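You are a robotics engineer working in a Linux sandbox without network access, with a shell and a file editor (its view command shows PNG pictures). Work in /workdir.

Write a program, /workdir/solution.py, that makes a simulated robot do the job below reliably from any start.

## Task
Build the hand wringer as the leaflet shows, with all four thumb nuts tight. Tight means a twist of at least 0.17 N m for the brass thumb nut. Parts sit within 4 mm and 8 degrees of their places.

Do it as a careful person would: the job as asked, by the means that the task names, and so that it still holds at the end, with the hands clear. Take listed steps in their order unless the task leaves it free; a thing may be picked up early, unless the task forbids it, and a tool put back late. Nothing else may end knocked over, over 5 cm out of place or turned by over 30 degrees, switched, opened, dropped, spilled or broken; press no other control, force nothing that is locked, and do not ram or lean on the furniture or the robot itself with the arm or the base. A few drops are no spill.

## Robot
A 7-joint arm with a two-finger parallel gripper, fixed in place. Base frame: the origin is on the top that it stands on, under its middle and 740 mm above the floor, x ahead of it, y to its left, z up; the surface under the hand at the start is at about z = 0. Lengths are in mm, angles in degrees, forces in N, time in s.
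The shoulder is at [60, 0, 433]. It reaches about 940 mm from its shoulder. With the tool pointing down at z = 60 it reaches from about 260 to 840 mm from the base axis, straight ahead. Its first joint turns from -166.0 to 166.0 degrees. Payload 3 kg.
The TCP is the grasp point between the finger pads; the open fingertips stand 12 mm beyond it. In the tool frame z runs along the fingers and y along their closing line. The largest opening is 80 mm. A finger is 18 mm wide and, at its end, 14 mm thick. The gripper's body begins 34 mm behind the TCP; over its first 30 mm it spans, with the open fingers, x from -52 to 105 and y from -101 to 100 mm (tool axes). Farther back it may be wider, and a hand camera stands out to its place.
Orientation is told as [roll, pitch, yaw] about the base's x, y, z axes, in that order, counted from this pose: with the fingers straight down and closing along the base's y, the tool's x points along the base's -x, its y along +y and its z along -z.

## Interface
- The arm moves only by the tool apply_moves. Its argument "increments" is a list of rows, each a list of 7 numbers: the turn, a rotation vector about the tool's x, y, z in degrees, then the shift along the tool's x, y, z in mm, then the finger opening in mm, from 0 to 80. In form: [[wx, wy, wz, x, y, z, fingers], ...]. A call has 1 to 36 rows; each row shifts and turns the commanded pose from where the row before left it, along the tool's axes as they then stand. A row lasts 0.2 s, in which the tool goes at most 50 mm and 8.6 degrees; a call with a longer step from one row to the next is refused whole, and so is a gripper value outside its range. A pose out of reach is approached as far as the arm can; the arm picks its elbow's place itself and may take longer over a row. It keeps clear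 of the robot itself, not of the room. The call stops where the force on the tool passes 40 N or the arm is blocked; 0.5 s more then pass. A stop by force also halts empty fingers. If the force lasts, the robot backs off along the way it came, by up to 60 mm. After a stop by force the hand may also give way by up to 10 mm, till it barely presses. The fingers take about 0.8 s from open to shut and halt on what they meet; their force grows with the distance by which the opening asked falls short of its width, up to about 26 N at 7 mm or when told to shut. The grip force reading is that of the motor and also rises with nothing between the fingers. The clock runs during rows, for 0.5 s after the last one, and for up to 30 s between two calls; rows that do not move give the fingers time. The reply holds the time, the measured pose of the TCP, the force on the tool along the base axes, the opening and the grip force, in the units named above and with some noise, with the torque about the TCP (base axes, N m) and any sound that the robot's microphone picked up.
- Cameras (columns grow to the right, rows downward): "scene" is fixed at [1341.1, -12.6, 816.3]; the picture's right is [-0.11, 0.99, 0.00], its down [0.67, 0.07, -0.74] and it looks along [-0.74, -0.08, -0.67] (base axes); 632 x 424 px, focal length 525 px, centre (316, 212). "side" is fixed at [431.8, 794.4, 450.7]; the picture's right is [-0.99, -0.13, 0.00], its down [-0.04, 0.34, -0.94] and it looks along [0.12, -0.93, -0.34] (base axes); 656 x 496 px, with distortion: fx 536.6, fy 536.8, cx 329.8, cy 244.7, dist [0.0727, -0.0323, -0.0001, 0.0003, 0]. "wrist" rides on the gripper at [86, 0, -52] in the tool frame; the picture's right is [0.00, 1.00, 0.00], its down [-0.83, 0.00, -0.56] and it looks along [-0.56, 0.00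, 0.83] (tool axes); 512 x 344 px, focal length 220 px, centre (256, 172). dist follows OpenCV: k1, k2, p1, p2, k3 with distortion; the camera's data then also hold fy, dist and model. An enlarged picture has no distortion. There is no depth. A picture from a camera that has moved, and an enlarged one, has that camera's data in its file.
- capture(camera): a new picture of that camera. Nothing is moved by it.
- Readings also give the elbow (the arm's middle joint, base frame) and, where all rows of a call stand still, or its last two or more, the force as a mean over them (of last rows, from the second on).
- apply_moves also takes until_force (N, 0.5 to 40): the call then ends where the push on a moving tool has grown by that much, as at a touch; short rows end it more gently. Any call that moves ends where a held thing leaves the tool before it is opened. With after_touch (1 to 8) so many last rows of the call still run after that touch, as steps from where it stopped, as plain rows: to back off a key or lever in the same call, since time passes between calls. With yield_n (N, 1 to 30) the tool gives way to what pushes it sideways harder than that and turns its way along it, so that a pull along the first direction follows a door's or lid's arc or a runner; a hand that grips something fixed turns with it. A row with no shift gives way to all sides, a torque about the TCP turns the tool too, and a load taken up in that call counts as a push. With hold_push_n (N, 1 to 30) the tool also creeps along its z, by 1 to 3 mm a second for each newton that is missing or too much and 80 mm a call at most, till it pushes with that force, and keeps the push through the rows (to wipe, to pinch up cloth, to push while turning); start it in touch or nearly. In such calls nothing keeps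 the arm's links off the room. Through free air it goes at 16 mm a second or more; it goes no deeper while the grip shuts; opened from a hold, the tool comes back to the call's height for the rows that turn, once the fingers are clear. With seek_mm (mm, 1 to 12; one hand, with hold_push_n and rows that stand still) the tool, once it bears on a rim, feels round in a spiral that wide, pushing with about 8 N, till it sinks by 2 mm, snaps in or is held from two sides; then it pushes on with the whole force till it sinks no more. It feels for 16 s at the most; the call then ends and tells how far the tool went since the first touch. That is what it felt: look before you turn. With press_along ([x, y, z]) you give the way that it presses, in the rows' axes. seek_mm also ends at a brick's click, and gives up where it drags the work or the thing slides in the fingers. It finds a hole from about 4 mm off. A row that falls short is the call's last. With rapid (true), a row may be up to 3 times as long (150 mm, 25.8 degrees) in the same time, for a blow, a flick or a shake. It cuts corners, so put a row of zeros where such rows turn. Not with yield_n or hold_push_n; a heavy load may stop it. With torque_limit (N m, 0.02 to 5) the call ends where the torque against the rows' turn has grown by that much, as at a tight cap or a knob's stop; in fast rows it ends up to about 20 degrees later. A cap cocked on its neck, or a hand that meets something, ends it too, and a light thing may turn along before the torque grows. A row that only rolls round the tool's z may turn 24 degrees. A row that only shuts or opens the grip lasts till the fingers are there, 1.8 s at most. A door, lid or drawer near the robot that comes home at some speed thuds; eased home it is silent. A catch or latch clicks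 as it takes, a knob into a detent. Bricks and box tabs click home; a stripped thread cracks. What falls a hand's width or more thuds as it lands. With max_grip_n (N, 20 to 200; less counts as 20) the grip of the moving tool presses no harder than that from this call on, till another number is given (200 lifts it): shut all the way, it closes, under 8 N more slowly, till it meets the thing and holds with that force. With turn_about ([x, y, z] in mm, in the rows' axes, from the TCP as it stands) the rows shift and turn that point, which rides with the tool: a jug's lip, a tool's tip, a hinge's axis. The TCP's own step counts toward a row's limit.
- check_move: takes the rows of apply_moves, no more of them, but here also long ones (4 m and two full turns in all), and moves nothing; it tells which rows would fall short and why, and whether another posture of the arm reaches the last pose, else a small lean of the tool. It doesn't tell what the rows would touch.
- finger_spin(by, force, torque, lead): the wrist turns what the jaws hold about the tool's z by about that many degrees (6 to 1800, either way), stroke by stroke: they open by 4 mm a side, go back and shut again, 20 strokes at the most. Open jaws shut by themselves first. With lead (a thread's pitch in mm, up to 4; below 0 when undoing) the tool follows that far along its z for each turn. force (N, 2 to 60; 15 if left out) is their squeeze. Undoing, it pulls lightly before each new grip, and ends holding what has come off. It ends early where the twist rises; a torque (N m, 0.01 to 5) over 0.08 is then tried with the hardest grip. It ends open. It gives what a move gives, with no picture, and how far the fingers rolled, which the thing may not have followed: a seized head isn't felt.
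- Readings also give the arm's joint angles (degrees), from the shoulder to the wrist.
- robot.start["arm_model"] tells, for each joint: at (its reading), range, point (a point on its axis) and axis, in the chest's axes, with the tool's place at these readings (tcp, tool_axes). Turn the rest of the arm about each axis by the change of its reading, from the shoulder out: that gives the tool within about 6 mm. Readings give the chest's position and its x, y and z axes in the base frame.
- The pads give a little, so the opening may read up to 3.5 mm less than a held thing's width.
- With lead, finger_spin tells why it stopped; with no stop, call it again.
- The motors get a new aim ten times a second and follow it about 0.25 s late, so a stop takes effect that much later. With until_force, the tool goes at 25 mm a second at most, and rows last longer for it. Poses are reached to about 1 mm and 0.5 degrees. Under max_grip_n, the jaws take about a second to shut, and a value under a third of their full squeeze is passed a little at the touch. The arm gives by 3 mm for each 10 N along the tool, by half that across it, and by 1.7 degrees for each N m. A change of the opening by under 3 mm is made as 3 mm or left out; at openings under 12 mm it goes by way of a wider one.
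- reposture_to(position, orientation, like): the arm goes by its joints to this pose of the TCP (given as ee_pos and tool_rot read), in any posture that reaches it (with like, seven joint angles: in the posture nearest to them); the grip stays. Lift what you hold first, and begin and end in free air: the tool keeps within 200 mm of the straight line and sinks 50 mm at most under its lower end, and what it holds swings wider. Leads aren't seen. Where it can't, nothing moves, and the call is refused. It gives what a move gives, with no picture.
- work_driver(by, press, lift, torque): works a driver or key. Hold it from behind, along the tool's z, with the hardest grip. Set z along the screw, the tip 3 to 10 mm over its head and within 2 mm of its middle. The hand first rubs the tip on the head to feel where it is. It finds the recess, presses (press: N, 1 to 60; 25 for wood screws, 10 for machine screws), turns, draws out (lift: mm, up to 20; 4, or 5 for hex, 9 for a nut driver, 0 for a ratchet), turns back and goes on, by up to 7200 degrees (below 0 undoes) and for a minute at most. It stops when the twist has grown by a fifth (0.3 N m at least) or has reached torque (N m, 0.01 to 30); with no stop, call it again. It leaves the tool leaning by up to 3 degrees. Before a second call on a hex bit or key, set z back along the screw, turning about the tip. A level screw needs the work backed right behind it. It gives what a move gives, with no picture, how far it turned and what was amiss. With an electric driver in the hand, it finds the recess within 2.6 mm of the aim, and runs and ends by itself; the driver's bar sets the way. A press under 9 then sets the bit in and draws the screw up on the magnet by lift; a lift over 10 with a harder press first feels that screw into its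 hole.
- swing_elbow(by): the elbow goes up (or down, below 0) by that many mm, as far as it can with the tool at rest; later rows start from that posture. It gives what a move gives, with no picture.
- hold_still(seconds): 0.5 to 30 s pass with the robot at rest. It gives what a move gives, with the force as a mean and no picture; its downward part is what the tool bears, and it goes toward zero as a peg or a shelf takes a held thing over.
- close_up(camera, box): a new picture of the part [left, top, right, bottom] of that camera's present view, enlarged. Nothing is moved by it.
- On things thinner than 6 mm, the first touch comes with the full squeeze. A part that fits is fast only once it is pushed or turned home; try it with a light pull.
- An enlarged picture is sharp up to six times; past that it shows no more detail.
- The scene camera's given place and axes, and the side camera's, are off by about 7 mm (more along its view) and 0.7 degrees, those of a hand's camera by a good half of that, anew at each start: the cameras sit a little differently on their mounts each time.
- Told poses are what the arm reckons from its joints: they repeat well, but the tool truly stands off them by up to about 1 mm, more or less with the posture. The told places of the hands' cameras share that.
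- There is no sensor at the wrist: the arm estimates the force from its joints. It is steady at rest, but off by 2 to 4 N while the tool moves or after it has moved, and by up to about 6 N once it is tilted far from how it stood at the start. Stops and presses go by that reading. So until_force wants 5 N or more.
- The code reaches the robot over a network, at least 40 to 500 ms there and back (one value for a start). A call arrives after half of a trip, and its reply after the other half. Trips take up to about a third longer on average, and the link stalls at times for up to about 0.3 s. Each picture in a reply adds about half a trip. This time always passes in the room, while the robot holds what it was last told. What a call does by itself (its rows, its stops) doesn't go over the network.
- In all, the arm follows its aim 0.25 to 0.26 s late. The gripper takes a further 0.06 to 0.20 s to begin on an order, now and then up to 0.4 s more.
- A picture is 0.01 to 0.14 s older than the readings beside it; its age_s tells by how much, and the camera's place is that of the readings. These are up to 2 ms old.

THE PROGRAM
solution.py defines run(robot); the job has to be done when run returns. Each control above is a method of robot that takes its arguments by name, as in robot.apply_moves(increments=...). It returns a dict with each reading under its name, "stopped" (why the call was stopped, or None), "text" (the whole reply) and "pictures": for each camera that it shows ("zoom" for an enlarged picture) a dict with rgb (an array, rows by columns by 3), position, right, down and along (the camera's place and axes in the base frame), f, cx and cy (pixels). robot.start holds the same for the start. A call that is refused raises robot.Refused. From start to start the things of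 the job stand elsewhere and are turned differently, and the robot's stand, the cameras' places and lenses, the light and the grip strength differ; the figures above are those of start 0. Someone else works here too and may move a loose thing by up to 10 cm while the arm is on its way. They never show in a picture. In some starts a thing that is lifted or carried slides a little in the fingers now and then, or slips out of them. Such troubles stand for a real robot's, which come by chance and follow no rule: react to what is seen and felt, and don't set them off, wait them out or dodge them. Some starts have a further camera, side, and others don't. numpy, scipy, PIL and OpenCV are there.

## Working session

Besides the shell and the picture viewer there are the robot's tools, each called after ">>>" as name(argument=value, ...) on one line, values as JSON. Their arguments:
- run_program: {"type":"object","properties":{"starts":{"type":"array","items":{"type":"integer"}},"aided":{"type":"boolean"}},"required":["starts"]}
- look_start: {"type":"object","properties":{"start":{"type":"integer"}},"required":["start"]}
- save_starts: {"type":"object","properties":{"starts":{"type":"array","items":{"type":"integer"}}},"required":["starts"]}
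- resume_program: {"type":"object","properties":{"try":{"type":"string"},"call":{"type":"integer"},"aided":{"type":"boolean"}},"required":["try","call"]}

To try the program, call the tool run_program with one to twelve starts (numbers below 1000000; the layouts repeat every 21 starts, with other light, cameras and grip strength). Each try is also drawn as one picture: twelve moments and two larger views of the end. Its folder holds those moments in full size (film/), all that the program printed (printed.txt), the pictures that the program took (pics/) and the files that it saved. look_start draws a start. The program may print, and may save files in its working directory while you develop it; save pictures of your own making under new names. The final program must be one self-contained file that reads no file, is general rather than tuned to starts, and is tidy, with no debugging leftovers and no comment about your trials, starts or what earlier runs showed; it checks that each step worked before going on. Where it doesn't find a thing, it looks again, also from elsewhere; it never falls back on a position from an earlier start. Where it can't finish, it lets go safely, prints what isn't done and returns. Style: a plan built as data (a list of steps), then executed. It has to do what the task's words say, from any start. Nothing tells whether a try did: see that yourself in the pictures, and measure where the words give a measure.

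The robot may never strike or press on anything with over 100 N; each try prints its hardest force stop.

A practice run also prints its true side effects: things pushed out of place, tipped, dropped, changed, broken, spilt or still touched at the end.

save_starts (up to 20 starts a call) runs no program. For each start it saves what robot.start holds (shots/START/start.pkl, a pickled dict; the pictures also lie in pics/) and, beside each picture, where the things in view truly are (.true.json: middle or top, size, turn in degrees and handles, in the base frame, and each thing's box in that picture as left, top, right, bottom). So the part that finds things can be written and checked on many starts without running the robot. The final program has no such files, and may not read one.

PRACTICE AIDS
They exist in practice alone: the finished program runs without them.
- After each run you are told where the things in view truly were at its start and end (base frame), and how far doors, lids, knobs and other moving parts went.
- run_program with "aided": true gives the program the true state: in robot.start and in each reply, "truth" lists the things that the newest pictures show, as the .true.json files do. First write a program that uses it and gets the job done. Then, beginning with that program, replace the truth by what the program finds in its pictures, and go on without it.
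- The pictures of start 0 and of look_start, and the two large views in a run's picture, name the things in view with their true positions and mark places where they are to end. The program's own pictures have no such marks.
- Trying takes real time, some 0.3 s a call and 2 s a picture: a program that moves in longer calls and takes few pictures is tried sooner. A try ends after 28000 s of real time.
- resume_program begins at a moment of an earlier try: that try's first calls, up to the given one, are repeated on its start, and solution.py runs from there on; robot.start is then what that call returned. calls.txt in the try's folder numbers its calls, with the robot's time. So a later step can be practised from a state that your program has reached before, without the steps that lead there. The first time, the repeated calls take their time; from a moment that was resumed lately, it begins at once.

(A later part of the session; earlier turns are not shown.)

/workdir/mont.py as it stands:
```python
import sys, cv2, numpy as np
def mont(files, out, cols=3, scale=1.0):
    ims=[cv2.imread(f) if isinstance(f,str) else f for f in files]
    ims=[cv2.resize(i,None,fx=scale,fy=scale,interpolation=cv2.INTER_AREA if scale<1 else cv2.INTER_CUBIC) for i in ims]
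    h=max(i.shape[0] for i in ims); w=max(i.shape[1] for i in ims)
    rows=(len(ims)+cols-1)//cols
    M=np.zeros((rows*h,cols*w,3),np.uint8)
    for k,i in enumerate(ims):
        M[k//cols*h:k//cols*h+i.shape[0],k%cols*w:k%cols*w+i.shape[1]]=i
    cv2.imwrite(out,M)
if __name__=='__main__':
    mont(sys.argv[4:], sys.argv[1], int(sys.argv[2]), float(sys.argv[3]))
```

```bash
cd /workdir && cat src/10_geometry.py src/20_parts.py
```

```text
"""Builds the hand wringer that the leaflet shows.

Every part is a small model of boxes and rods. The models are fitted to the wrist camera's pictures to
find the parts, on the table and in the jaws, and they keep the arm's moves clear of everything.
"""
import functools
import itertools
from dataclasses import dataclass
from typing import NamedTuple

import cv2
import numpy as np
from scipy.spatial import ConvexHull
from scipy.spatial.transform import Rotation

# ---------------------------------------------------------------- poses (4 x 4, mm and degrees)

X, Y, Z = np.eye(3)
DOWN = np.diag([-1.0, 1.0, -1.0])


def spin(vector):
    """The rotation matrix of a rotation vector in degrees."""
    return cv2.Rodrigues(np.radians(np.asarray(vector, float)))[0]


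def spin_of(matrix):
    return Rotation.from_matrix(matrix[:3, :3]).as_rotvec(degrees=True)


def pose(at=(0, 0, 0), turn=None):
    T = np.eye(4)
    T[:3, 3] = at
    if turn is not None:
        T[:3, :3] = turn
    return T


def flat(x, y, z=0.0, yaw=0.0):
    return pose((x, y, z), spin(yaw * Z))


def twist(v):
    return pose(v[:3], spin(v[3:6]))


def inverse(T):
    return pose(-T[:3, :3].T @ T[:3, 3], T[:3, :3].T)


def carry(T, points):
    return np.asarray(points, float) @ T[:3, :3].T + T[:3, 3]


def shifted(T, by):
    return pose(T[:3, 3] + by, T[:3, :3])


def yaw_of(T):
    return np.degrees(np.arctan2(T[1, 0], T[0, 0]))


def wrap(angle, period=360.0):
    return (angle + period / 2) % period - period / 2


def apart(A, B):
    """The distance and the angle between two poses."""
    return np.linalg.norm(A[:3, 3] - B[:3, 3]), np.linalg.norm(spin_of(inverse(A) @ B))


def between(A, B, share):
    return pose(A[:3, 3] + share * (B[:3, 3] - A[:3, 3]), A[:3, :3] @ spin(share * spin_of(inverse(A) @ B)))


class Shape:
    """A body made of boxes and rods, with the edges that a camera can see on it."""

    def __init__(self, step=1.5):
        self.step = step
        self.boxes, self.rods, self.outlined = [], [], []
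        self.points, self.tangents = np.zeros((0, 3)), np.zeros((0, 3))

    def _add(self, points, tangents):
        self.points = np.vstack([self.points, points])
        self.tangents = np.vstack([self.tangents, np.broadcast_to(tangents, points.shape)])

    def _along(self, a, b):
        length = np.linalg.norm(b - a)
        count = int(np.clip(length / self.step, 1, 10 + length / (4 * self.step)))
        return a + np.outer((np.arange(count) + 0.75) / (count + 0.5), b - a), (b - a) / length

    def line(self, a, b):
        self._add(*self._along(np.array(a, float), np.array(b, float)))

    def rectangle(self, x0, x1, y0, y1, z):
        corners = [(x0, y0, z), (x1, y0, z), (x1, y1, z), (x0, y1, z)]
        for k in range(4):
            self.line(corners[k - 1], corners[k])

    def circle(self, centre, radius, axis=2):
        angle = np.linspace(0, 2 * np.pi, max(16, int(2 * np.pi * radius / self.step)), endpoint=False)
        u, v = np.eye(3)[(axis + 1) % 3], np.eye(3)[(axis + 2) % 3]
        cos, sin = np.cos(angle)[:, None], np.sin(angle)[:, None]
        self._add(np.array(centre) + radius * (cos * u + sin * v), cos * v - sin * u)

    def box(self, xs, ys, zs, top=False, uprights=False):
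        self.boxes.append(np.sort([xs, ys, zs], axis=1).T.astype(float))
        if top:
            self.rectangle(*xs, *ys, zs[1])
        if uprights:
            for x in xs:
                for y in ys:
                    self.line((x, y, zs[0]), (x, y, zs[1]))

    def bar(self, xs, ys, zs, inset, drop):
        """A box whose upper and lower edges are chamfered."""
        (x0, x1), (y0, y1) = sorted(xs), sorted(ys)
        self.box(xs, ys, (zs[0] + drop, zs[1] - drop), top=True, uprights=True)
        self.box((x0 + inset, x1 - inset), (y0 + inset, y1 - inset), zs, top=True)
        self.rectangle(x0, x1, y0, y1, zs[0] + drop)

    def rod(self, start, axis, length, radius, outline=True):
        """A cylinder that runs from start along one of the body's axes."""
        rod = (np.array(start, float) + min(length, 0) * np.eye(3)[axis], axis, abs(length), radius)
        self.rods.append(rod)
        if outline:
            self.outlined.append(rod)

    def skin(self):
        """Points spread over the body's surfaces."""
        def spread(low, high):
            return np.linspace(low, high, int(np.clip((high - low) / 3.5 + 2, 2, 36)))

        points = []
        for low, high in self.boxes:
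            grid = np.stack(np.meshgrid(*map(spread, low, high)), -1).reshape(-1, 3)
            points.append(grid[((grid == low) | (grid == high)).any(1)])
        for start, axis, length, radius in self.rods:
            u, v, w = np.roll(np.eye(3), -axis - 1, 0)
            angle = spread(0, 2 * np.pi * radius)[:, None] / radius
            ring = radius * (np.cos(angle) * u + np.sin(angle) * v)
            points += [start + ring + h * w for h in spread(0, length)]
            points += [start + ring / 2 + h * w for h in (0, length)]
        return np.vstack(points)

    def hull(self):
        """The points at which the body stands out farthest."""
        return self.skin[ConvexHull(self.skin).vertices]

    def face(self):
        """Some points of the upper surface, away from its rim."""
        points = self.skin[np.random.default_rng(0).permutation(len(self.skin))[:600]]
        return (points[self.distance(points + 2 * Z) > 1.0][:60] * (0.85, 0.85, 1))

    def corners(self):
        """The corners of the box round the whole body."""
        return np.array(list(itertools.product(*zip(self.skin.min(0), self.skin.max(0)))))

    def edges(self, eye):
        """Edge points and their directions, with the outlines of the rods as seen from eye."""
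        points, tangents = [self.points], [self.tangents]
        for start, axis, length, radius in self.outlined:
            e = np.eye(3)[axis]
            u = (eye - start) * (1 - e)
            distance = max(np.linalg.norm(u), 1e-6)
            cos = min(radius / distance, 1.0)
            for side in (-1, 1):
                a = start + radius / distance * (cos * u + side * np.sqrt(1 - cos * cos) * np.cross(e, u))
                line, tangent = self._along(a, a + length * e)
                points.append(line)
                tangents.append(np.broadcast_to(tangent, line.shape))
        return np.vstack(points), np.vstack(tangents)

    def hides(self, points, eye, slack=0.25):
        """Which of the points this body covers, seen from eye; both in the body's frame."""
        way = eye - points
        way = np.where(np.abs(way) < 1e-9, 1e-9, way)
        hidden = np.zeros(len(points), bool)
        for low, high in self.boxes:
            a, b = (low + slack - points) / way, (high - slack - points) / way
            hidden |= np.maximum(np.minimum(a, b).max(1), 0) < np.minimum(np.maximum(a, b).min(1), 1)
        for start, axis, length, radius in self.rods:
            across = np.arange(3) != axis
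            p, w = (points - start)[:, across], way[:, across]
            ww, pw = (w * w).sum(1), (p * w).sum(1)
            square = pw * pw - ww * ((p * p).sum(1) - (radius - slack) ** 2)
            root = np.sqrt(np.maximum(square, 0))
            a = (start[axis] + slack - points[:, axis]) / way[:, axis]
            b = a + (length - 2 * slack) / way[:, axis]
            enter = np.maximum(np.maximum(np.minimum(a, b), (-pw - root) / ww), 0)
            hidden |= (square > 0) & (enter < np.minimum(np.minimum(np.maximum(a, b), (root - pw) / ww), 1))
        return hidden

    def distance(self, points):
        """The signed distance of each point from the body."""
        gaps = [np.maximum(low - points, points - high) for low, high in self.boxes]
        for start, axis, length, radius in self.rods:
            p = points - start
            radial = np.hypot(p[:, (axis + 1) % 3], p[:, (axis + 2) % 3]) - radius
            gaps.append(np.stack([radial, np.maximum(-p[:, axis], p[:, axis] - length)], 1))
        return np.min([np.linalg.norm(np.maximum(g, 0), axis=1) + np.minimum(g.max(1), 0) for g in gaps], 0)


# ---------------------------------------------------------------- the parts, the hand and the furniture

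SIDES = (-1, 1)
STUD_TOP = 150.0
ROLLER_PITCH = 72.0


def frame_shape():
    s = Shape(2.0)
    s.box((-132, 132), (-75, 75), (0, 8))
    s.box((-130, 130), (-73, 73), (8, 10))
    s.rectangle(-131.7, 131.7, -74.7, 74.7, 8.6)
    for a in SIDES:
        s.box((a * 105, a * 119), (-12.4, 12.4), (10, 20), top=True)
        s.line((a * 105, -34, 10), (a * 105, 34, 10))
        s.box((-40, 40), (a * 28.5, a * 32.5), (10, 14))
        s.box((a * 92.5, a * 96.5), (-15, 15), (10, 14))
        for b in SIDES:
            s.box((a * 105, a * 119), (b * 12.4, b * 34), (10, 122), top=True, uprights=True)
            s.box((a * 106.7, a * 117.3), (b * 14.1, b * 32.3), (121, 125.2), top=True)
            s.rod((a * 112, b * 25, 125.2), 2, 22.8, 3.0)
            s.rod((a * 112, b * 25, 147), 2, 3, 2.0, outline=False)
            s.circle((a * 112, b * 25, STUD_TOP), 2.0)
            s.rod((a * 70, b * 54, 10), 2, 38, 8.1)
            s.circle((a * 70, b * 54, 48), 8.1)
            s.rod((a * 70, b * 54, 48), 2, 7, 3.5)
            s.rod((a * 70, b * 54, 54), 2, 3, 2.6, outline=False)
            s.circle((a * 70, b * 54, 57), 2.6)
    return s


def tray_shape():
    s = Shape(2.0)
    s.box((-90, 90), (-26, 26), (0, 3))
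    for a in SIDES:
        s.box((a * 89, a * 92), (-26, 26), (1.5, 13))
        s.box((-90, 90), (a * 25, a * 28), (1.5, 13))
        for x, y, z in ((91.7, 27.7, 13.3), (89.2, 25.2, 13.6), (91.7, 27.7, 1.0)):
            s.line((a * x, -21, z), (a * x, 21, z))
            s.line((-85, a * y, z), (85, a * y, z))
    return s


def block_shape(upper):
    s = Shape(1.0)
    s.bar((-7.45, 7.45), (-12, 12), (0, 14), 0.45, 0.7)
    for a in SIDES:
        s.bar((a * 7.45, a * 11.4), (-17, 17), (3, 14) if upper else (0, 11), 0.45, 0.7)
    if upper:
        s.rod((0, 0, 14), 2, 6.5, 2.95)
        s.circle((0, 0, 22), 2.25)
    return s


def roller_shape(crank):
    s = Shape(2.0)
    s.rod((-96, 0, 0), 0, 192, 18)
    for a in SIDES:
        s.circle((a * 96, 0, 0), 18, axis=0)
        for start, end, radius in ((97, 104, 14), (104, 118.5, 12)):
            s.rod((a * start, 0, 0), 0, a * (end - start), radius)
            s.circle((a * end, 0, 0), radius, axis=0)
    if crank:
        s.rod((119, 0, 0), 0, 21, 5)
        s.rod((142, 0, 0), 0, 4, 36)
        s.rod((148, 0, -26), 0, 28, 7, outline=False)
        for x, radius in ((140, 34), (142, 36), (146, 36)):
            s.circle((x, 0, 0), radius, axis=0)
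    return s


def ring_shape(radius, height, chamfer, hole):
    s = Shape(1.0)
    s.rod((0, 0, chamfer), 2, height - 2 * chamfer, radius)
    s.rod((0, 0, 0), 2, height, radius - chamfer, outline=False)
    for r, z in ((radius, chamfer), (radius, height - chamfer), (radius - chamfer, height), (hole, height)):
        s.circle((0, 0, z), r)
    return s


def plate_shape(x, y, holes, radius):
    s = Shape(1.5)
    s.box((-x, x), (-y, y), (0.3, 9.9), top=True, uprights=True)
    s.rectangle(-x, x, -y, y, 0.3)
    for a in SIDES:
        s.circle((*(a * np.array(holes)), 10), radius)
    return s


def rack_shape():
    s = Shape()
    s.box((-64, 64), (-8, 8), (0, 12))
    for a in SIDES:
        s.box((a * 64, a * 76), (-62, 62), (0, 22))
        for y in (-62, -17, 10, 55):
            s.box((a * 64, a * 76), (y, y + 7), (22, 35))
    return s


def leaflet_shape():
    """A leaning sheet on a prop; y runs back from its lower edge."""
    s = Shape(5.0)
    corners = [(-210, 0, 2), (210, 0, 2), (210, 151, 263), (-210, 151, 263)]
    for k in range(4):
        s.line(corners[k - 1], corners[k])
    for y in range(0, 150, 10):
        s.box((-210, 210), (y + 10, y + 22), (1.74 * y, 1.74 * y + 17))
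    s.box((-210, 210), (150, 165), (0, 260))
    return s


def stand_shape():
    """The robot's own foot and column."""
    s = Shape()
    s.box((-190, 149), (-130, 216), (66, 101))
    s.box((-100, 132), (-95, 95), (101, 125))
    for x, z, length, radius in ((0, 0, 12, 122), (0, 12, 54, 110), (60, 101, 140, 72), (60, 241, 260, 64)):
        s.rod((x, 0, z), 2, length, radius, outline=False)
    return s


@functools.cache
def hand_shape(opening, whole=True):
    """The gripper in the tool's frame: its fingers alone, or whole with the camera and the wrist."""
    s = Shape()
    for a in SIDES:
        for inner, outer, z0, z1 in ((0, 14, -6, 12), (8, 18, -10, -5), (10, 21, -14, -10), (12, 24, -18, -14),
                                     (14, 26.5, -34, -18)):
            s.box((-9, 9), (a * (opening / 2 + inner), a * (opening / 2 + outer)), (z0, z1))
    if whole:
        for xs, half, zs in (((-19, 19), 101, (-48, -34)), ((-25, 25), 103, (-140, -48)), ((-32, 32), 35, (-100, -62)),
                             ((-53, -31), 16, (-93, -56)), ((24, 80), 8, (-106, -68)),
                             ((74, 106), 16, (-64, -43)), ((78, 118), 16, (-90, -58))):
            s.box(xs, (-half, half), zs)
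        s.rod((0, 0, -100), 2, -180, 50, outline=False)
    return s


class Grip(NamedTuple):
    tool: np.ndarray
    width: float
    pitch: float
    cost: float


def grips(width, yaws, tips, pitches=(0, 15, -15, 30, 45), shifts=(0,), rolls=(0,), cost=0.0):
    """Ways to hold a part, the first of each choice being the best.

    The finger tips stand at the height tips; pitch raises the camera's side, and shift moves the
    jaws toward that side.
    """
    found = []
    for yaw, pitch, shift, roll in itertools.product(yaws, pitches, shifts, rolls):
        height = tips + 12 * np.cos(np.radians(pitch)) + 6 * abs(np.sin(np.radians(pitch)))
        tool = flat(0, 0, 0, yaw) @ twist((0, 0, 0, roll, 0, 0)) @ pose((-shift, 0, height), DOWN @ spin(pitch * Y))
        found.append(Grip(tool, width, pitch, cost + abs(pitch - pitches[0]) + abs(shift - shifts[0]) + 2 * abs(roll)))
    return found


@dataclass(eq=False)
class Kind:
    """period is the turn after which a part looks the same (0 if round); it lies at the height rest."""
    name: str
    shape: Shape
    colour: str = ""
    period: float = 180
    grips: tuple = ()
    rest: float = 0.0


ALONG, ACROSS, ROUND = (0, 180), (90, -90), range(0, 360, 15)
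LEANS = (0, 8, -8, 14, -14)

FRAME = Kind("frame", frame_shape(), "green")
RACK = Kind("rack", rack_shape())
LEAFLET = Kind("leaflet", leaflet_shape(), period=360)
STAND = Kind("stand", stand_shape())
TRAY = Kind("drip tray", tray_shape(), "white", 180, grips(56, ALONG, 5.5, (20, 30, 10), (0, 20, -20, 50, -50, 70, -70)))
LOWER_BLOCK = Kind("lower block", block_shape(False), "brass", 180,
                   grips(22.8, ACROSS, 2.5) + grips(34, ALONG, 2.5, cost=20))
UPPER_BLOCK = Kind("upper block", block_shape(True), "black", 180,
                   grips(22.8, ACROSS, 6.5) + grips(34, ALONG, 4.5, cost=20))
CRANK_ROLLER = Kind("crank roller", roller_shape(True), "cream", 360,
                    grips(36, (180,), -10, (25,), (18,), LEANS) + grips(36, (0,), -10, (25,), (-10,), LEANS, 30), 40)
TOP_ROLLER = Kind("top roller", roller_shape(False), "blue", 180, grips(36, ALONG, -10, (25,), (8,), LEANS), 40)
BUFFER = Kind("rubber buffer", ring_shape(9.48, 16, 1.2, 4.46), "red", 0, grips(19, ROUND, 3.5))
YOKE = Kind("yoke", plate_shape(8.85, 35.9, (0, 25), 3.7), "green", 180,
            grips(18, ACROSS, 2.5) + grips(72, ALONG, 2.5, cost=40))
NUT = Kind("thumb nut", ring_shape(11.8, 14, 0.8, 3.45), "brass", 0, grips(23.5, ROUND, 3.5))
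BOARD = Kind("feed board", plate_shape(94.8, 18.85, (70, 0), 4.1), "wood", 180, grips(38, ALONG, 3.5, (0, 15), (0, 15, -15)))


@dataclass(eq=False)
class Thing:
    """A thing at its place; seat is its place on the frame, once it is built in."""
    kind: Kind
    place: np.ndarray
    seat: np.ndarray = None


class Setback(Exception):
    """A step went otherwise than planned."""
```

```bash
cd /workdir && cat src/30_vision.py src/40_arm.py
```

```text
# ---------------------------------------------------------------- fitting shapes to pictures

class View:
    """A picture and its camera; mount is the correction to the camera's told place."""

    def __init__(self, picture, mount=np.eye(4)):
        self.rgb = np.asarray(picture["rgb"])
        self.f, self.centre = picture["f"], np.array([picture["cx"], picture["cy"]]) - 0.5
        axes = np.array([picture["right"], picture["down"], picture["along"]], float).T
        self.told = pose(picture["position"], Rotation.from_matrix(axes).as_matrix())
        self.camera = self.told @ mount
        self.size = np.array(self.rgb.shape[1::-1])
        self.tone = cv2.GaussianBlur(np.sqrt(self.rgb.astype(np.float32) + 6), (0, 0), 0.8)
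        self.grain = 1.5 * np.median(np.linalg.norm(self.tone[:, 2:] - self.tone[:, :-2], axis=2)) / 2 + 0.02
        self.covers = []

    def pixels(self, points):
        """Pixels of points given in the camera's frame."""
        return self.centre + self.f * points[..., :2] / np.maximum(points[..., 2:], 1.0)

    def project(self, points):
        return self.pixels(carry(inverse(self.camera), points))

    def on_level(self, pixels, z):
        """Where the rays through these pixels meet the level z."""
        flat_rays = (np.asarray(pixels, float) - self.centre) / self.f
        rays = np.concatenate([flat_rays, np.ones_like(flat_rays[..., :1])], -1) @ self.camera[:3, :3].T
        return self.camera[:3, 3] + rays * (z - self.camera[2, 3]) / np.minimum(rays[..., 2:], -1e-3)

    def inside(self, pixels, margin=0):
        return ((pixels >= margin) & (pixels <= self.size - 1 - margin)).all(-1)

    def sample(self, image, pixels):
        pixels = pixels.astype(np.float32)
        return cv2.remap(image, pixels[..., 0], pixels[..., 1], cv2.INTER_LINEAR, borderMode=cv2.BORDER_REPLICATE)

    def outline(self, shape, to_camera, margin=3):
        """The edge points of a shape that are in sight, their pixels and the edges' normals there."""
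        eye = inverse(to_camera)[:3, 3]
        points, tangents = shape.edges(eye)
        seen = carry(to_camera, points)
        pixels = self.pixels(seen)
        along = self.pixels(carry(to_camera, points + 0.1 * tangents)) - pixels
        length = np.linalg.norm(along, axis=1)
        keep = self.inside(pixels, margin) & (seen[:, 2] > 20) & (length > 0.02 * self.f / np.abs(seen[:, 2]))
        keep[keep] = ~shape.hides(points[keep], eye)
        for cover, place in self.covers:
            to_cover = inverse(place) @ self.camera
            keep[keep] = ~cover.hides(carry(to_cover, seen[keep]), to_cover[:3, 3])
        along = along[keep] / length[keep, None]
        return points[keep], pixels[keep], np.stack([-along[:, 1], along[:, 0]], 1)

    def profiles(self, pixels, normals, reach):
        """How sharply the picture changes across each edge point, from -reach to reach pixels beside it."""
        steps = np.arange(-reach - 1, reach + 2)[None, :, None]
        along = np.stack([normals[:, 1], -normals[:, 0]], 1)
        strip = sum(self.sample(self.tone, (pixels + k * along)[:, None] + steps * normals[:, None]) for k in (-1.5, 0, 1.5))
        return np.linalg.norm(strip[:, 2:] - strip[:, :-2], axis=2) / (6 * self.grain)

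    def ridges(self, pixels, normals, reach):
        """The candidates for an edge beside each point: their offsets and their weights, from 0 to 1."""
        g = self.profiles(pixels, normals, reach + 3)
        left, middle, right = g[:, 2:-4], g[:, 3:-3], g[:, 4:-2]
        peak = (middle >= left) & (middle > right)
        offsets = np.arange(-reach, reach + 1) + peak * 0.5 * (right - left) / np.maximum(2 * middle - left - right, 1e-6)
        height = np.maximum(middle - 0.7 * np.minimum(g[:, :-6], g[:, 6:]), 0) ** 2
        return offsets, peak * height / (height + 4.0)

    def edge_maps(self, scale):
        """For each of eight directions, how much like an edge across it the picture is, shrunk by scale."""
        tone = cv2.resize(self.tone, None, fx=1 / scale, fy=1 / scale, interpolation=cv2.INTER_AREA)
        gx, gy = (cv2.Sobel(tone, cv2.CV_32F, *order, scale=1 / 8) for order in ((1, 0), (0, 1)))
        slopes = np.array([np.linalg.norm(gx * np.cos(a) + gy * np.sin(a), axis=2) for a in np.arange(8) * np.pi / 8])
        square = np.maximum(slopes - 1.5 * np.roll(slopes, 4, 0), 0) ** 2
        maps = (square / (square + max(0.25, 2 * self.grain / scale) ** 2)).astype(np.float32)
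        return np.pad([cv2.GaussianBlur(m, (0, 0), 0.7) for m in maps], ((0, 0), (1, 1), (1, 1)))

    def silhouette(self, shape, place, margin=0):
        """Which pixels the hull of a shape takes up, widened by margin pixels."""
        mask = np.zeros(self.rgb.shape[:2], np.uint8)
        outline = cv2.convexHull(np.clip(self.project(carry(place, shape.hull)), -5000, 5000).astype(np.int32))
        cv2.fillPoly(mask, [outline], 1)
        cv2.polylines(mask, [outline], True, 1, 2 * margin + 1)
        return mask > 0


def grid(spans, step):
    """All shifts up to the spans, step apart."""
    return np.stack(np.meshgrid(*(step * np.arange(-int(s / step), int(s / step) + 1) for s in spans)), -1).reshape(-1, len(spans))


def search(shape, view, places, shifts, step, fill=None, keep=3):
    """The places, each moved by any of the shifts (step mm apart), at which the shape lies best on edges.

    fill tells for each pixel how much it looks like the shape's own surface.
    """
    into = inverse(view.camera)
    scale = max(1.0, 0.6 * step * view.f / carry(into, places[0][:3, 3])[2])
    maps = view.edge_maps(scale)
    limit = np.array(maps.shape[:0:-1]) - 1
    moves = (shifts @ into[:3, :3].T).astype(np.float32)[:, None]
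    found = []
    for place in places:
        points, _, normals = view.outline(shape, into @ place, margin=-len(view.rgb) / 2)
        if len(points) < 8:
            continue
        chosen = np.linspace(0, len(points) - 1, min(len(points), 140)).astype(int)
        bins = np.round(np.arctan2(normals[chosen, 1], normals[chosen, 0]) * 8 / np.pi).astype(int) % 8
        pixels = view.pixels(carry(into @ place, points[chosen]).astype(np.float32) + moves)
        cells = np.clip((pixels + 0.5) / scale + 1, 0, limit).astype(int)
        scores = maps[bins, cells[..., 1], cells[..., 0]].mean(1)
        if fill is not None:
            pixels = view.pixels(carry(into @ place, shape.face).astype(np.float32) + moves)
            scores += view.sample(fill, pixels).mean(1)
        found += [(scores[k], shifted(place, shifts[k])) for k in np.argsort(scores)[-12:]]
    best = []
    for _, place in sorted(found, key=lambda pair: -pair[0]):
        if len(best) < keep and all(np.abs(carry(place - other, shape.corners)).max() > 2.1 * step for other in best):
            best.append(place)
    return best


def adjust(shape, views, to_camera, sigma, reach):
    """Finds the parameters x, near 0 as sigma tells, with which the shape lies on the edges in the views.

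    to_camera(x, k) gives the shape's pose in the camera of view k, up to reach mm off at first.
    Returns x and the share of the shape's edges that were found.
    """
    sigma = np.asarray(sigma, float)
    x = np.zeros(len(sigma))
    found = count = 0
    for blur in np.r_[reach / 2 * 0.65 ** np.arange(7), 0, 0]:
        normal, pull = np.diag(1 / sigma ** 2), -x / sigma ** 2
        found = count = 0
        for k, view in enumerate(views):
            into = to_camera(x, k)
            points, pixels, normals = view.outline(shape, into)
            if len(points) < 4:
                continue
            width = np.clip(blur * view.f / carry(into, points)[:, 2], 0.9, 12)
            offsets, weights = view.ridges(pixels, normals, int(2.5 * width.max()) + 1)
            found += (weights * (np.abs(offsets) < 1.5)).max(1).sum()
            count += len(points)
            weights = weights * np.exp(-0.5 * (offsets / width[:, None]) ** 2)
            total = weights.sum(1)
            miss = (weights * offsets).sum(1) / (total + 1e-6)
            trust = total / (total + 0.3) / (1.0 + width) ** 2
            J = np.stack([((view.pixels(carry(to_camera(x + step, k), points)) - pixels) * normals).sum(1) * 100
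                          for step in 0.01 * np.eye(len(x))], 1)
            normal += J.T @ (J * trust[:, None])
            pull += J.T @ (miss * trust)
        x += np.linalg.solve(normal, pull)
    return x, found / (count + 10)


# ---------------------------------------------------------------- the arm

class Arm:
    """The arm's kinematics, its readings and its moves."""

    def __init__(self, robot):
        self.robot = robot
        model, start = robot.start["arm_model"], robot.start
        chest = pose(start["chest position"], np.array(start["chest axes"], float).T)
        self.at, self.points = np.array(model["at"], float), carry(chest, model["point"])
        self.axes = np.array(model["axis"], float) @ chest[:3, :3].T
        self.axes /= np.linalg.norm(self.axes, axis=1, keepdims=True)
        self.end = chest @ pose(model["tcp"], Rotation.from_matrix(np.array(model["tool_axes"], float).T).as_matrix())
        self.low, self.high = np.array(model["range"], float).T + [[4], [-4]]
        self.low[3] = 42
        self.opening = 80.0
        self.read(start)

    def read(self, reply):
        self.tool = pose(reply["ee_pos"], Rotation.from_euler("xyz", reply["tool_rot"], degrees=True).as_matrix() @ DOWN)
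        self.joints, self.width = np.array(reply["joint angles"], float), reply["width"]
        self.reply = reply
        return reply["stopped"]

    def forward(self, joints):
        """The tool's pose at these joint angles, and a point and the direction of each joint's axis."""
        turn, shift = np.eye(3), np.zeros(3)
        points, axes = np.zeros((7, 3)), np.zeros((7, 3))
        for k in range(7):
            points[k], axes[k] = turn @ self.points[k] + shift, turn @ self.axes[k]
            turn = turn @ spin(self.axes[k] * (joints[k] - self.at[k]))
            shift = points[k] - turn @ self.points[k]
        return pose(shift, turn) @ self.end, points, axes

    def solve(self, goal, joints):
        """Joint angles near the given ones that reach the goal, or None."""
        def error(q):
            tool, points, axes = self.forward(q)
            turn = cv2.Rodrigues(goal[:3, :3] @ tool[:3, :3].T)[0].ravel()
            jacobian = np.radians(np.vstack([np.cross(axes, tool[:3, 3] - points).T, 300 * axes.T]))
            return np.r_[goal[:3, 3] - tool[:3, 3], 300 * turn], jacobian

        q, damping, stiffness = np.clip(joints, self.low, self.high), 0.3, np.array([1, 1, 60, 1, 4, 1, 1.0])
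        miss, jacobian = error(q)
        for _ in range(40):
            if miss @ miss < 0.01:
                return q
            free = np.ones(7)
            for _ in range(3):
                J = jacobian * free
                step = np.linalg.solve(J.T @ J + np.diag(damping * stiffness), J.T @ miss)
                stuck = ((q <= self.low) & (step < 0)) | ((q >= self.high) & (step > 0))
                if not stuck.any():
                    break
                free[stuck] = 0
            trial = np.clip(q + step * min(1, 25 / (np.abs(step).max() + 1e-9)), self.low, self.high)
            new_miss, new_jacobian = error(trial)
            if new_miss @ new_miss < 0.99 * miss @ miss:
                q, miss, jacobian, damping = trial, new_miss, new_jacobian, max(damping / 4, 1e-3)
            elif damping > 100:
                break
            else:
                damping *= 20
        return None

    def postures(self, goal):
        """Joint angles that reach the goal, those with the elbow upright first."""
        wrist = carry(goal, (0, 0, -207)) - self.points[0]
        bearing = np.degrees(np.arctan2(wrist[1], wrist[0]))
        middle = (self.low[6] + self.high[6]) / 2
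        roll = middle + wrap(bearing - np.degrees(np.arctan2(-goal[0, 1], goal[1, 1])) - middle)
        for elbow in (0, -30, 30):
            joints = self.solve(goal, np.array([bearing - 0.7 * elbow, 25, elbow, 115, 0, 40, roll]))
            if joints is not None and abs(joints[4]) < 100:
                yield joints

    def balls(self, joints):
        """The centres of balls of LINK_RADIUS that cover the elbow and the forearm."""
        _, points, axes = self.forward(joints)
        forearm = [points[4] - along * axes[4] for along in (0, 70, 140, 210, 280)]
        return np.array([points[3], points[5] + 55 * axes[5], points[5] - 55 * axes[5], *forearm])

    def height(self, joints):
        """How high the elbow or the forearm stands."""
        return self.balls(joints)[:, 2].max()

    def slide(self, goal, mm=40.0, opening=None, **options):
        """Moves the tool straight to the goal, mm a row; returns why it was stopped, if it was."""
        self.opening = self.opening if opening is None else float(opening)
        distance, angle = apart(self.tool, goal)
        count = int(max(distance / mm, angle / min(8, mm / 3))) + 1
        poses = [between(self.tool, goal, k / count) for k in range(count + 1)]
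        steps = [inverse(a) @ b for a, b in zip(poses, poses[1:])]
        rows = [[*spin_of(step).tolist(), *step[:3, 3].tolist(), self.opening] for step in steps]
        for k in range(0, count, 36):
            if self.read(self.robot.apply_moves(increments=rows[k:k + 36], **options)):
                break
        return self.reply["stopped"]

    def swing(self, joints):
        """Moves to a posture by the joints; returns why it was stopped, if it was."""
        goal = self.forward(joints)[0]
        angles = Rotation.from_matrix(goal[:3, :3] @ DOWN).as_euler("xyz", degrees=True)
        try:
            return self.read(self.robot.reposture_to(position=goal[:3, 3].tolist(), orientation=angles.tolist(),
                                                     like=joints.tolist()))
        except self.robot.Refused as refusal:
            return str(refusal)

    def jaws(self, opening):
        self.opening = float(opening)
        self.read(self.robot.apply_moves(increments=[[0, 0, 0, 0, 0, 0, self.opening]]))


# ---------------------------------------------------------------- what stands where, and ways between

LINK_RADIUS = 66.0
HEADROOM = 746.0  # the elbow stays this low, for the shelf over the bench
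WALL = 260.0


class Scene:
    """The things that are known, and how far the arm keeps from them."""

    def __init__(self, arm):
        self.arm = arm
        self.things = [Thing(STAND, np.eye(4))]

    def all_of(self, kind):
        return [thing for thing in self.things if thing.kind is kind]

    @property
    def frame(self):
        return self.all_of(FRAME)[0]

    def loose(self, kind):
        return [thing for thing in self.all_of(kind) if thing.seat is None]

    def gap(self, shape, place, skip=(), table=True):
        """How far a body keeps from the things and from the table, up to 30 mm."""
        gap = min(30.0, carry(place, shape.hull)[:, 2].min()) if table else 30.0
        low, high = shape.corners[0] - 30, shape.corners[-1] + 30
        for thing in self.things:
            into = inverse(place) @ thing.place
            corners = carry(into, thing.kind.shape.corners)
            if thing in skip or (corners.max(0) < low).any() or (corners.min(0) > high).any():
                continue
            points = carry(into, thing.kind.shape.skin)
            points = points[((points > low) & (points < high)).all(1)]
            if len(points):
                gap = min(gap, shape.distance(points).min())
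        return gap

    def elbow_room(self, joints):
        """How far the elbow and the forearm keep from the stand, the leaflet and the wall behind it."""
        balls = self.arm.balls(joints)
        gaps = [STAND.shape.distance(balls[1:5]).min() + 12]
        for leaflet in self.all_of(LEAFLET):
            points = carry(inverse(leaflet.place), balls)
            gaps += [LEAFLET.shape.distance(points).min(), WALL - points[:, 1].max()]
        return min(gaps) - LINK_RADIUS

    def clearance(self, joints, opening, load=None):
        """How far the arm, the hand and the load (a thing and its pose in the tool's frame) keep from everything."""
        tool, skip = self.arm.forward(joints)[0], load[:1] if load else ()
        gap = min(self.elbow_room(joints), self.gap(hand_shape(round(opening)), tool, skip))
        return min(gap, self.gap(load[0].kind.shape, tool @ load[1], skip)) if load else gap

    def route(self, goal, opening, load=None):
        """Postures by way of which the arm gets to the goal posture, well clear of everything."""
        arm = self.arm
        stops = [arm.joints, goal]
        for joints, height in itertools.product((arm.joints, (arm.joints + goal) / 2, goal), (210, 290, 370)):
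            tool = arm.forward(joints)[0]
            outward = (tool[:3, 3] - arm.points[0]) * (1, 1, 0)
            outward *= max(0, (220 + 0.7 * height) / np.linalg.norm(outward) - 1)
            if tool[2, 3] < height + 40:
                stops.append(arm.solve(shifted(tool, outward + (height - tool[2, 3]) * Z), joints))
        headroom = max(HEADROOM + 4, arm.height(arm.joints) + 2)
        stops[2:] = [joints for joints in stops[2:] if joints is not None and arm.height(joints) < HEADROOM]
        rooms = [self.clearance(joints, opening, load) for joints in stops]

        @functools.cache
        def leg_is_free(a, b):
            first, last = arm.forward(stops[a])[0][:3, 3], arm.forward(stops[b])[0][:3, 3]
            count = int(np.abs((stops[b] - stops[a]) * (1, 1, 1, 1, 0.6, 0.6, 0.4)).max() / 1.5) + 2
            for share in sorted(np.arange(1, count) / count, key=lambda s: abs(s - 0.5)):
                joints = stops[a] + share * (stops[b] - stops[a])
                at = arm.forward(joints)[0][:3, 3]
                gone = 1.5 * count * np.array([share, 1 - share])
                wanted = min(20, (np.array([rooms[a], rooms[b]]) - 2 + 0.7 * gone).min())
                if (at[2] < min(first[2], last[2]) - 40 or arm.height(joints) > headroom
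                        or self.clearance(joints, opening, load) < wanted):
                    return False
            return True

        def length(way):
            return sum(25 + np.linalg.norm((stops[b] - stops[a])[:4]) for a, b in zip(way, way[1:]))

        vias = [k for k in range(2, len(stops)) if rooms[k] >= 20]
        ways = [(0, *via, 1) for count in range(3) for via in itertools.permutations(vias, count)]
        for way in sorted(ways, key=length):
            if all(leg_is_free(a, b) for a, b in zip(way, way[1:])):
                return [stops[k] for k in way[1:]]
        return None
```

```bash
cd /workdir && cat src/60_plan.py dev.py t1.py t2.py tr.py
```

```text
# ---------------------------------------------------------------- the plan, and how to take and to put a part

class Step(NamedTuple):
    """A part and its seat on the frame.

    It first meets the frame at the height entry and is let go at the height release, leaning outward by lean.
    """
    kind: Kind
    seat: tuple
    entry: float
    release: float
    lean: float = 0.0

    def __str__(self):
        return f"{self.kind.name} at {self.seat[:2]}"


PLAN = [
    Step(TRAY, (0, 0, 10), 14, 10),
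    *(Step(LOWER_BLOCK, (a * 112, 0, 20), 125, 89) for a in SIDES),
    Step(CRANK_ROLLER, (0, 0, 46), 139, 46),
    Step(TOP_ROLLER, (0, 0, 82), 139, 82),
    *(Step(UPPER_BLOCK, (a * 112, 0, 94), 125, 95.5) for a in SIDES),
    *(Step(BUFFER, (a * 112, 0, 108), 125, 108) for a in SIDES),
    *(Step(YOKE, (a * 112, 0, 125.2), 150, 125.2) for a in SIDES),
    *(Step(NUT, (a * 112, b * 25, 135.2), 150, 148) for b in SIDES for a in SIDES),
    *(Step(BOARD, (0, b * 54, 48), 58, 53, -b * 13) for b in SIDES),
]


class Take(NamedTuple):
    """How a thing is taken: the grip, the opening of the jaws and the posture above it."""
    cost: float
    thing: Thing
    grip: Grip
    opening: float
    joints: np.ndarray


class Put(NamedTuple):
    """How a part is built in: its turn on the frame and the posture above the frame."""
    cost: float
    turn: float
    joints: np.ndarray


def standoff(kind):
    """The shift of the tool from a grip back to where the camera sees the whole part."""
    return pose((0, 0, -120 if np.ptp(kind.shape.corners, axis=0).max() > 100 else -65))


def clear_height(kind):
    """The height at which a part passes over the studs."""
    return STUD_TOP + 15 - kind.shape.corners[0, 2]


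class Planner:
    """Chooses grips and postures that the arm reaches without touching anything."""

    def __init__(self, arm, scene):
        self.arm, self.scene = arm, scene

    def over_seat(self, step, turn, height):
        """The place of a part on its way into its seat."""
        x, y, _ = step.seat
        return self.scene.frame.place @ twist((x, y, height, step.lean, 0, 0)) @ flat(0, 0, 0, turn)

    def follow(self, tools, opening, skip):
        """A posture for the last of these poses, from which the arm goes through all of them, and its cost."""
        for joints in self.arm.postures(tools[0]):
            cost = 0.3 * abs(joints[2])
            for tool in tools:
                before, joints = joints, self.arm.solve(tool, joints)
                if (joints is None or np.abs(joints - before).max() > 45 or self.arm.height(joints) > HEADROOM
                        or self.scene.elbow_room(joints) < 8):
                    break
                cost += np.maximum(0, 12 - np.minimum(joints - self.arm.low, self.arm.high - joints)).sum()
            else:
                if all(self.scene.gap(hand_shape(round(opening)), tool, skip) > 1.2 for tool in tools[1:]):
                    return cost, joints
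        return None

    def take(self, thing, grip):
        tool = thing.place @ grip.tool
        for play in (12, 7):
            opening = min(80.0, grip.width + play)
            hand = hand_shape(round(opening))
            gap = self.scene.gap(hand, tool, [thing], table=False)
            if gap > 2.5 and carry(tool, hand.hull)[:, 2].min() > 1.5:
                above = tool @ standoff(thing.kind)
                way = self.follow([tool, between(tool, above, 0.4), above], opening, [thing])
                return way and Take(grip.cost + way[0] + 3 * max(0, 8 - gap) + 12 - play, thing, grip, opening, way[1])
        return None

    def puts(self, step, in_hand, width, skip):
        """The ways to build in a part that has this pose in the tool's frame."""
        opening = width + 5
        for turn in np.arange(0, 360, step.kind.period or 30):
            tools = [self.over_seat(step, turn, height) @ inverse(in_hand)
                     for height in (step.release, step.entry + 5, clear_height(step.kind))]
            gap = self.scene.gap(hand_shape(round(opening)), tools[0], skip)
            way = gap > 0.7 and self.follow(tools, opening, skip)
            if way:
                yield Put(way[0] + 3 * max(0, 5 - gap), turn, way[1])

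    def ways(self, step, things):
        """The best way to take one of the things and to build it in, or None."""
        best, known = None, {}
        for grip, thing in sorted(itertools.product(step.kind.grips, things), key=lambda pair: pair[0].cost):
            if best and grip.cost >= best[0]:
                break
            take = None if step.kind is NUT and grip.pitch else self.take(thing, grip)
            if take is None:
                continue
            like = grip if step.kind.period else next(g for g in step.kind.grips if g.pitch == grip.pitch)
            if id(like) not in known:
                known[id(like)] = list(self.puts(step, inverse(like.tool), like.width, things))
            for put in known[id(like)]:
                turning = abs(take.joints[6] - self.arm.joints[6]) + abs(take.joints[6] - put.joints[6])
                cost = take.cost + put.cost + 0.03 * turning
                if best is None or cost < best[0]:
                    best = (cost, take)

    def any_take(self, thing):
        takes = (self.take(thing, grip) for grip in thing.kind.grips)
        return min(filter(None, takes), key=lambda take: take.cost, default=None)

    def rack_shift(self, step):
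        """How far along its y the rack has to be drawn for the arm to reach the crank roller, or None."""
        scene = self.scene
        rack, = scene.all_of(RACK)
        riders = [rack, *scene.loose(TOP_ROLLER), *scene.loose(CRANK_ROLLER)]
        places = [thing.place for thing in riders]
        way = rack.place[:3, 1] * np.sign(rack.place[:3, 1] @ (self.arm.points[0] - rack.place[:3, 3]))
        best = None
        try:
            for distance in range(0, 125, 5):
                for thing, place in zip(riders, places):
                    thing.place = shifted(place, distance * way)
                if distance and min(scene.gap(t.kind.shape, t.place, riders, table=False) for t in riders) < 6:
                    break
                take = self.ways(step, scene.loose(CRANK_ROLLER))
                cost = take and take.cost + (distance and 30 + distance / 2)
                if take and (best is None or cost < best[0]):
                    best = (cost, distance * way)
        finally:
            for thing, place in zip(riders, places):
                thing.place = place
import pickle, json, glob, sys, time
for _f in ('10_geometry','20_parts','30_vision','40_arm','50_eyes','60_plan','70_job'): exec(open(f'/workdir/src/{_f}.py').read())
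from mont import mont
np.set_printoptions(precision=2,suppress=True,linewidth=170)
def draw(view, shape, T, im=None, col=(255,0,255), sc=1):
    if im is None: im=cv2.resize(np.ascontiguousarray(view.rgb[:,:,::-1]),None,fx=sc,fy=sc,interpolation=cv2.INTER_CUBIC); im=(255*(im/255.)**0.7).astype(np.uint8)
    p,px,n=view.outline(shape,T)
    for u in px: cv2.circle(im,tuple(int(v) for v in np.round(((u+.5)*sc-.5)*16)),12,col,-1,cv2.LINE_AA,4)
    return im
def dimfit(make, dims, views, to_camera, sigma, dsig=1.0, reach=10, rounds=10, x=None, fixed=()):
    """dev: like adjust, with the dims free too"""
    names=[n for n in dims if n not in fixed]; sigma=np.r_[sigma,[dsig]*len(names)]; n0=len(sigma)-len(names)
    x=np.r_[np.zeros(n0) if x is None else x, np.zeros(len(names))]
    def mk(x): return make(**{**dims,**{n:dims[n]+v for n,v in zip(names,x[n0:])}})
    for width in np.r_[np.geomspace(reach/2,0.9,rounds),0.9,0.9]:
        N,b=np.diag(1/sigma**2),-x/sigma**2; sh=mk(x); shs=[mk(x+1e-4*e) for e in np.eye(len(x))[n0:]]; st=[]
        for k,v in enumerate(views):
            T=to_camera(x[:n0],k); keep,P,px,nr=v.outline(sh,T)
            if len(P)<4: st.append((0,0)); continue
            off,w=v.ridges(px,nr,int(2.5*width)+1); fo=(w*(np.abs(off)<1.5)).max(1).mean()
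            w=w*np.exp(-.5*(off/width)**2); tot=w.sum(1); miss=(w*off).sum(1)/(tot+1e-6); tr=tot/(tot+.3)/(1+width)**2
            J=[((v.pixels(carry(to_camera(x[:n0]+e,k),P))-px)*nr).sum(1)*100 for e in .01*np.eye(n0)]
            for s2 in shs:
                P2=s2.edges(inverse(T)[:3,3])[0]
                J.append(((v.pixels(carry(T,P2[keep]))-px)*nr).sum(1)*1e4 if len(P2)==len(keep) else 0*miss)
            J=np.stack(J,1); N+=J.T@(J*tr[:,None]); b+=J.T@(miss*tr); st.append((round(fo,2),round(float(np.sqrt((miss**2*tr).sum()/tr.sum())),2)))
        x+=np.linalg.solve(N,b)
    sd=np.sqrt(np.diag(np.linalg.inv(N)))
    print(' '.join(f'{n}={dims[n]+v:.2f}({s:.2f})' for n,v,s in zip(names,x[n0:],sd[n0:]))); print([(round(float(a),2),b) for a,b in st])
    return x[:n0], mk(x)
from dev import *
from tr import load
out={}; ims=[]
for s in list(range(20))+list(range(21,41)):
    d,th=load(s); v=View(d['pictures']['scene']); t0=time.time()
    rgb=np.log(cv2.GaussianBlur(v.rgb.astype(np.float32),(0,0),0.7)+8); rgb-=np.median(rgb.reshape(-1,3),0)
    a,b=rgb[...,0]-rgb[...,1],rgb[...,1]-rgb[...,2]
    m=((a<-.2)&(b>0)).astype(np.uint8); m=cv2.morphologyEx(m,cv2.MORPH_OPEN,np.ones((3,3)))
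    n,lab,st,cen=cv2.connectedComponentsWithStats(m); k=1+st[1:,4].argmax()
    p=v.on_level(cen[k],30)
    c=search(FRAME.shape,v,[flat(p[0],p[1],0,y) for y in range(0,180,4)],grid((50,50,0),6),6)
    res=[]
    for T in c:
        x,sh=adjust(FRAME.shape,[v],lambda x,k:inverse(v.camera)@T@twist(x),[8,8,5,.3,.3,4],reach=10); res.append((sh,T@twist(x)))
    sh,F=max(res,key=lambda r:r[0]); tf=[t for t in th if t['name']=='wringer frame'][0]
    t1=time.time()
    l=rgb[...,1]; K=np.ones((int(v.f/45)|1,)*2,np.uint8); hi,lo=cv2.morphologyEx(l,cv2.MORPH_CLOSE,K),cv2.erode(l,K)
    table=np.median(v.sample(l,v.project(carry(F,grid((200,100,0),25)*1.0))[None])[0][np.abs(grid((200,100,0),25)[:,0])>140])
    fill=cv2.blur(((hi>table+.2)&(hi-lo>.25)).astype(np.float32),K.shape)
    c=search(LEAFLET.shape,v,[F@flat(0,0,0,h)@flat(0,200,0,y) for h in (0,180) for y in range(-40,41,4)],grid((300,300,0),12),12,fill,keep=5)
    res=[]
    for T in c:
        x,s2=adjust(LEAFLET.shape,[v],lambda x,k:inverse(v.camera)@T@twist(x),[10,10,5,.5,.5,4],reach=16); res.append((s2+v.sample(fill,v.project(carry(T@twist(x),LEAFLET.shape.face))[None]).mean(),T@twist(x)))
    s2,Lf=max(res,key=lambda r:r[0])
    Ft=flat(*tf['centre'][:2],0,tf['yaw']); F2=F if abs(wrap(yaw_of(F)-tf['yaw']))<90 else F@flat(0,0,0,180)
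    rel=inverse(F2)@Lf; out[s]=Ft@flat(rel[0,3],rel[1,3],0,yaw_of(rel))
    if abs(yaw_of(rel))>30 or s in (1,12,13,27): print(s,round(sh,2),(F[:2,3]-tf['centre'][:2]).round(),round(wrap(yaw_of(F)-tf['yaw'],180),1),'| leaf',np.round(sorted([r[0] for r in res])[::-1][:3],2),rel[:2,3].round(),round(yaw_of(rel)),'t %.1f %.1f'%(t1-t0,time.time()-t1))
    im=draw(v,LEAFLET.shape,inverse(v.camera)@Lf); im[...,0]=255*fill; ims.append(im)
pickle.dump(out,open('leaf.pkl','wb'))
mont(ims[:20],'v/a.png',5,.5)
from dev import *
from tr import load
leaf=pickle.load(open('leaf.pkl','rb'))
KN={'wringer frame':FRAME,'drip tray':TRAY,'crank roller':CRANK_ROLLER,'top roller':TOP_ROLLER,'lower block':LOWER_BLOCK,'upper block':UPPER_BLOCK,'rubber buffer':BUFFER,'cheek yoke':YOKE,'feed board':BOARD,'brass thumb nut':NUT}
def world(s):
    d,th=load(s)
    class R: start=d
    arm=Arm(R); sc=Scene(arm); sc.things.append(Thing(LEAFLET,leaf[s]))
    for t in th:
        k=KN.get(t['name'])
        if not k: continue
        T=flat(*t['centre'][:2],k.rest,t.get('yaw',0) if k.period else 0)
        if k is CRANK_ROLLER: T=T@flat(-28.5,0)
        if not any(o.kind is k and apart(o.place,T)[0]<5 for o in sc.things): sc.things.append(Thing(k,T))
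    a,b=sc.all_of(TOP_ROLLER)[0].place,sc.all_of(CRANK_ROLLER)[0].place
    sc.things.append(Thing(RACK,flat(*(a[:2,3]+b[:2,3])/2,0,yaw_of(a))))
    return arm,sc,Planner(arm,sc)
if __name__=='__main__':
  for s in eval(sys.argv[1]):
    arm,sc,pl=world(s); t0=time.time(); out=[]
    for st in PLAN:
        th=sc.loose(st.kind)
        if not th: out.append('-'); continue
        note=''
        if st.kind is CRANK_ROLLER:
            sh=pl.rack_shift(st); note='[drag %s]'%(None if sh is None else round(np.linalg.norm(sh)))
            if sh is not None: th[0].place=shifted(th[0].place,sh); tp=sc.loose(TOP_ROLLER)[0]; old=tp.place; tp.place=shifted(old,sh); rk=sc.all_of(RACK)[0]; ro=rk.place; rk.place=shifted(ro,sh)
        tk=pl.ways(st,th)
        if st.kind is CRANK_ROLLER and sh is not None: tp.place=old; rk.place=ro
        if tk is None:
            t=[pl.any_take(x) for x in th]; out.append(st.kind.name.upper()+note+'!%s'%[x and x.grip.pitch for x in t]+str(th[0].place[:2,3].round())); thing=th[0]
        else:
            thing=tk.thing; out.append(st.kind.name[:2]+note+'%d'%tk.cost)
            q=sc.route(tk.joints,tk.opening); out[-1]+='/%s'%(q and len(q)); arm.joints=tk.joints
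            ih=inverse(tk.grip.tool); put=min(pl.puts(st,ih,tk.grip.width,[thing]),key=lambda p:p.cost,default=None)
            if put: q=sc.route(put.joints,tk.grip.width,(thing,ih)); out[-1]+='/%s'%(q and len(q)); arm.joints=put.joints
            else: out[-1]+='/NOPUT'
        thing.seat=flat(*st.seat); thing.place=sc.frame.place@thing.seat
    print(s,' '.join(out),'%.0fs'%(time.time()-t0),flush=True)
import pickle, json, numpy as np
def load(s):
    d=pickle.load(open(f'/workdir/shots/{s}/start.pkl','rb'))
    th={}
    for c in d['pictures']:
        for t in json.load(open(f'/workdir/shots/{s}/pics/000_{c}.true.json'))['things']:
            th[(t['name'],tuple(t['centre']))]=t
    return d, list(th.values())
```

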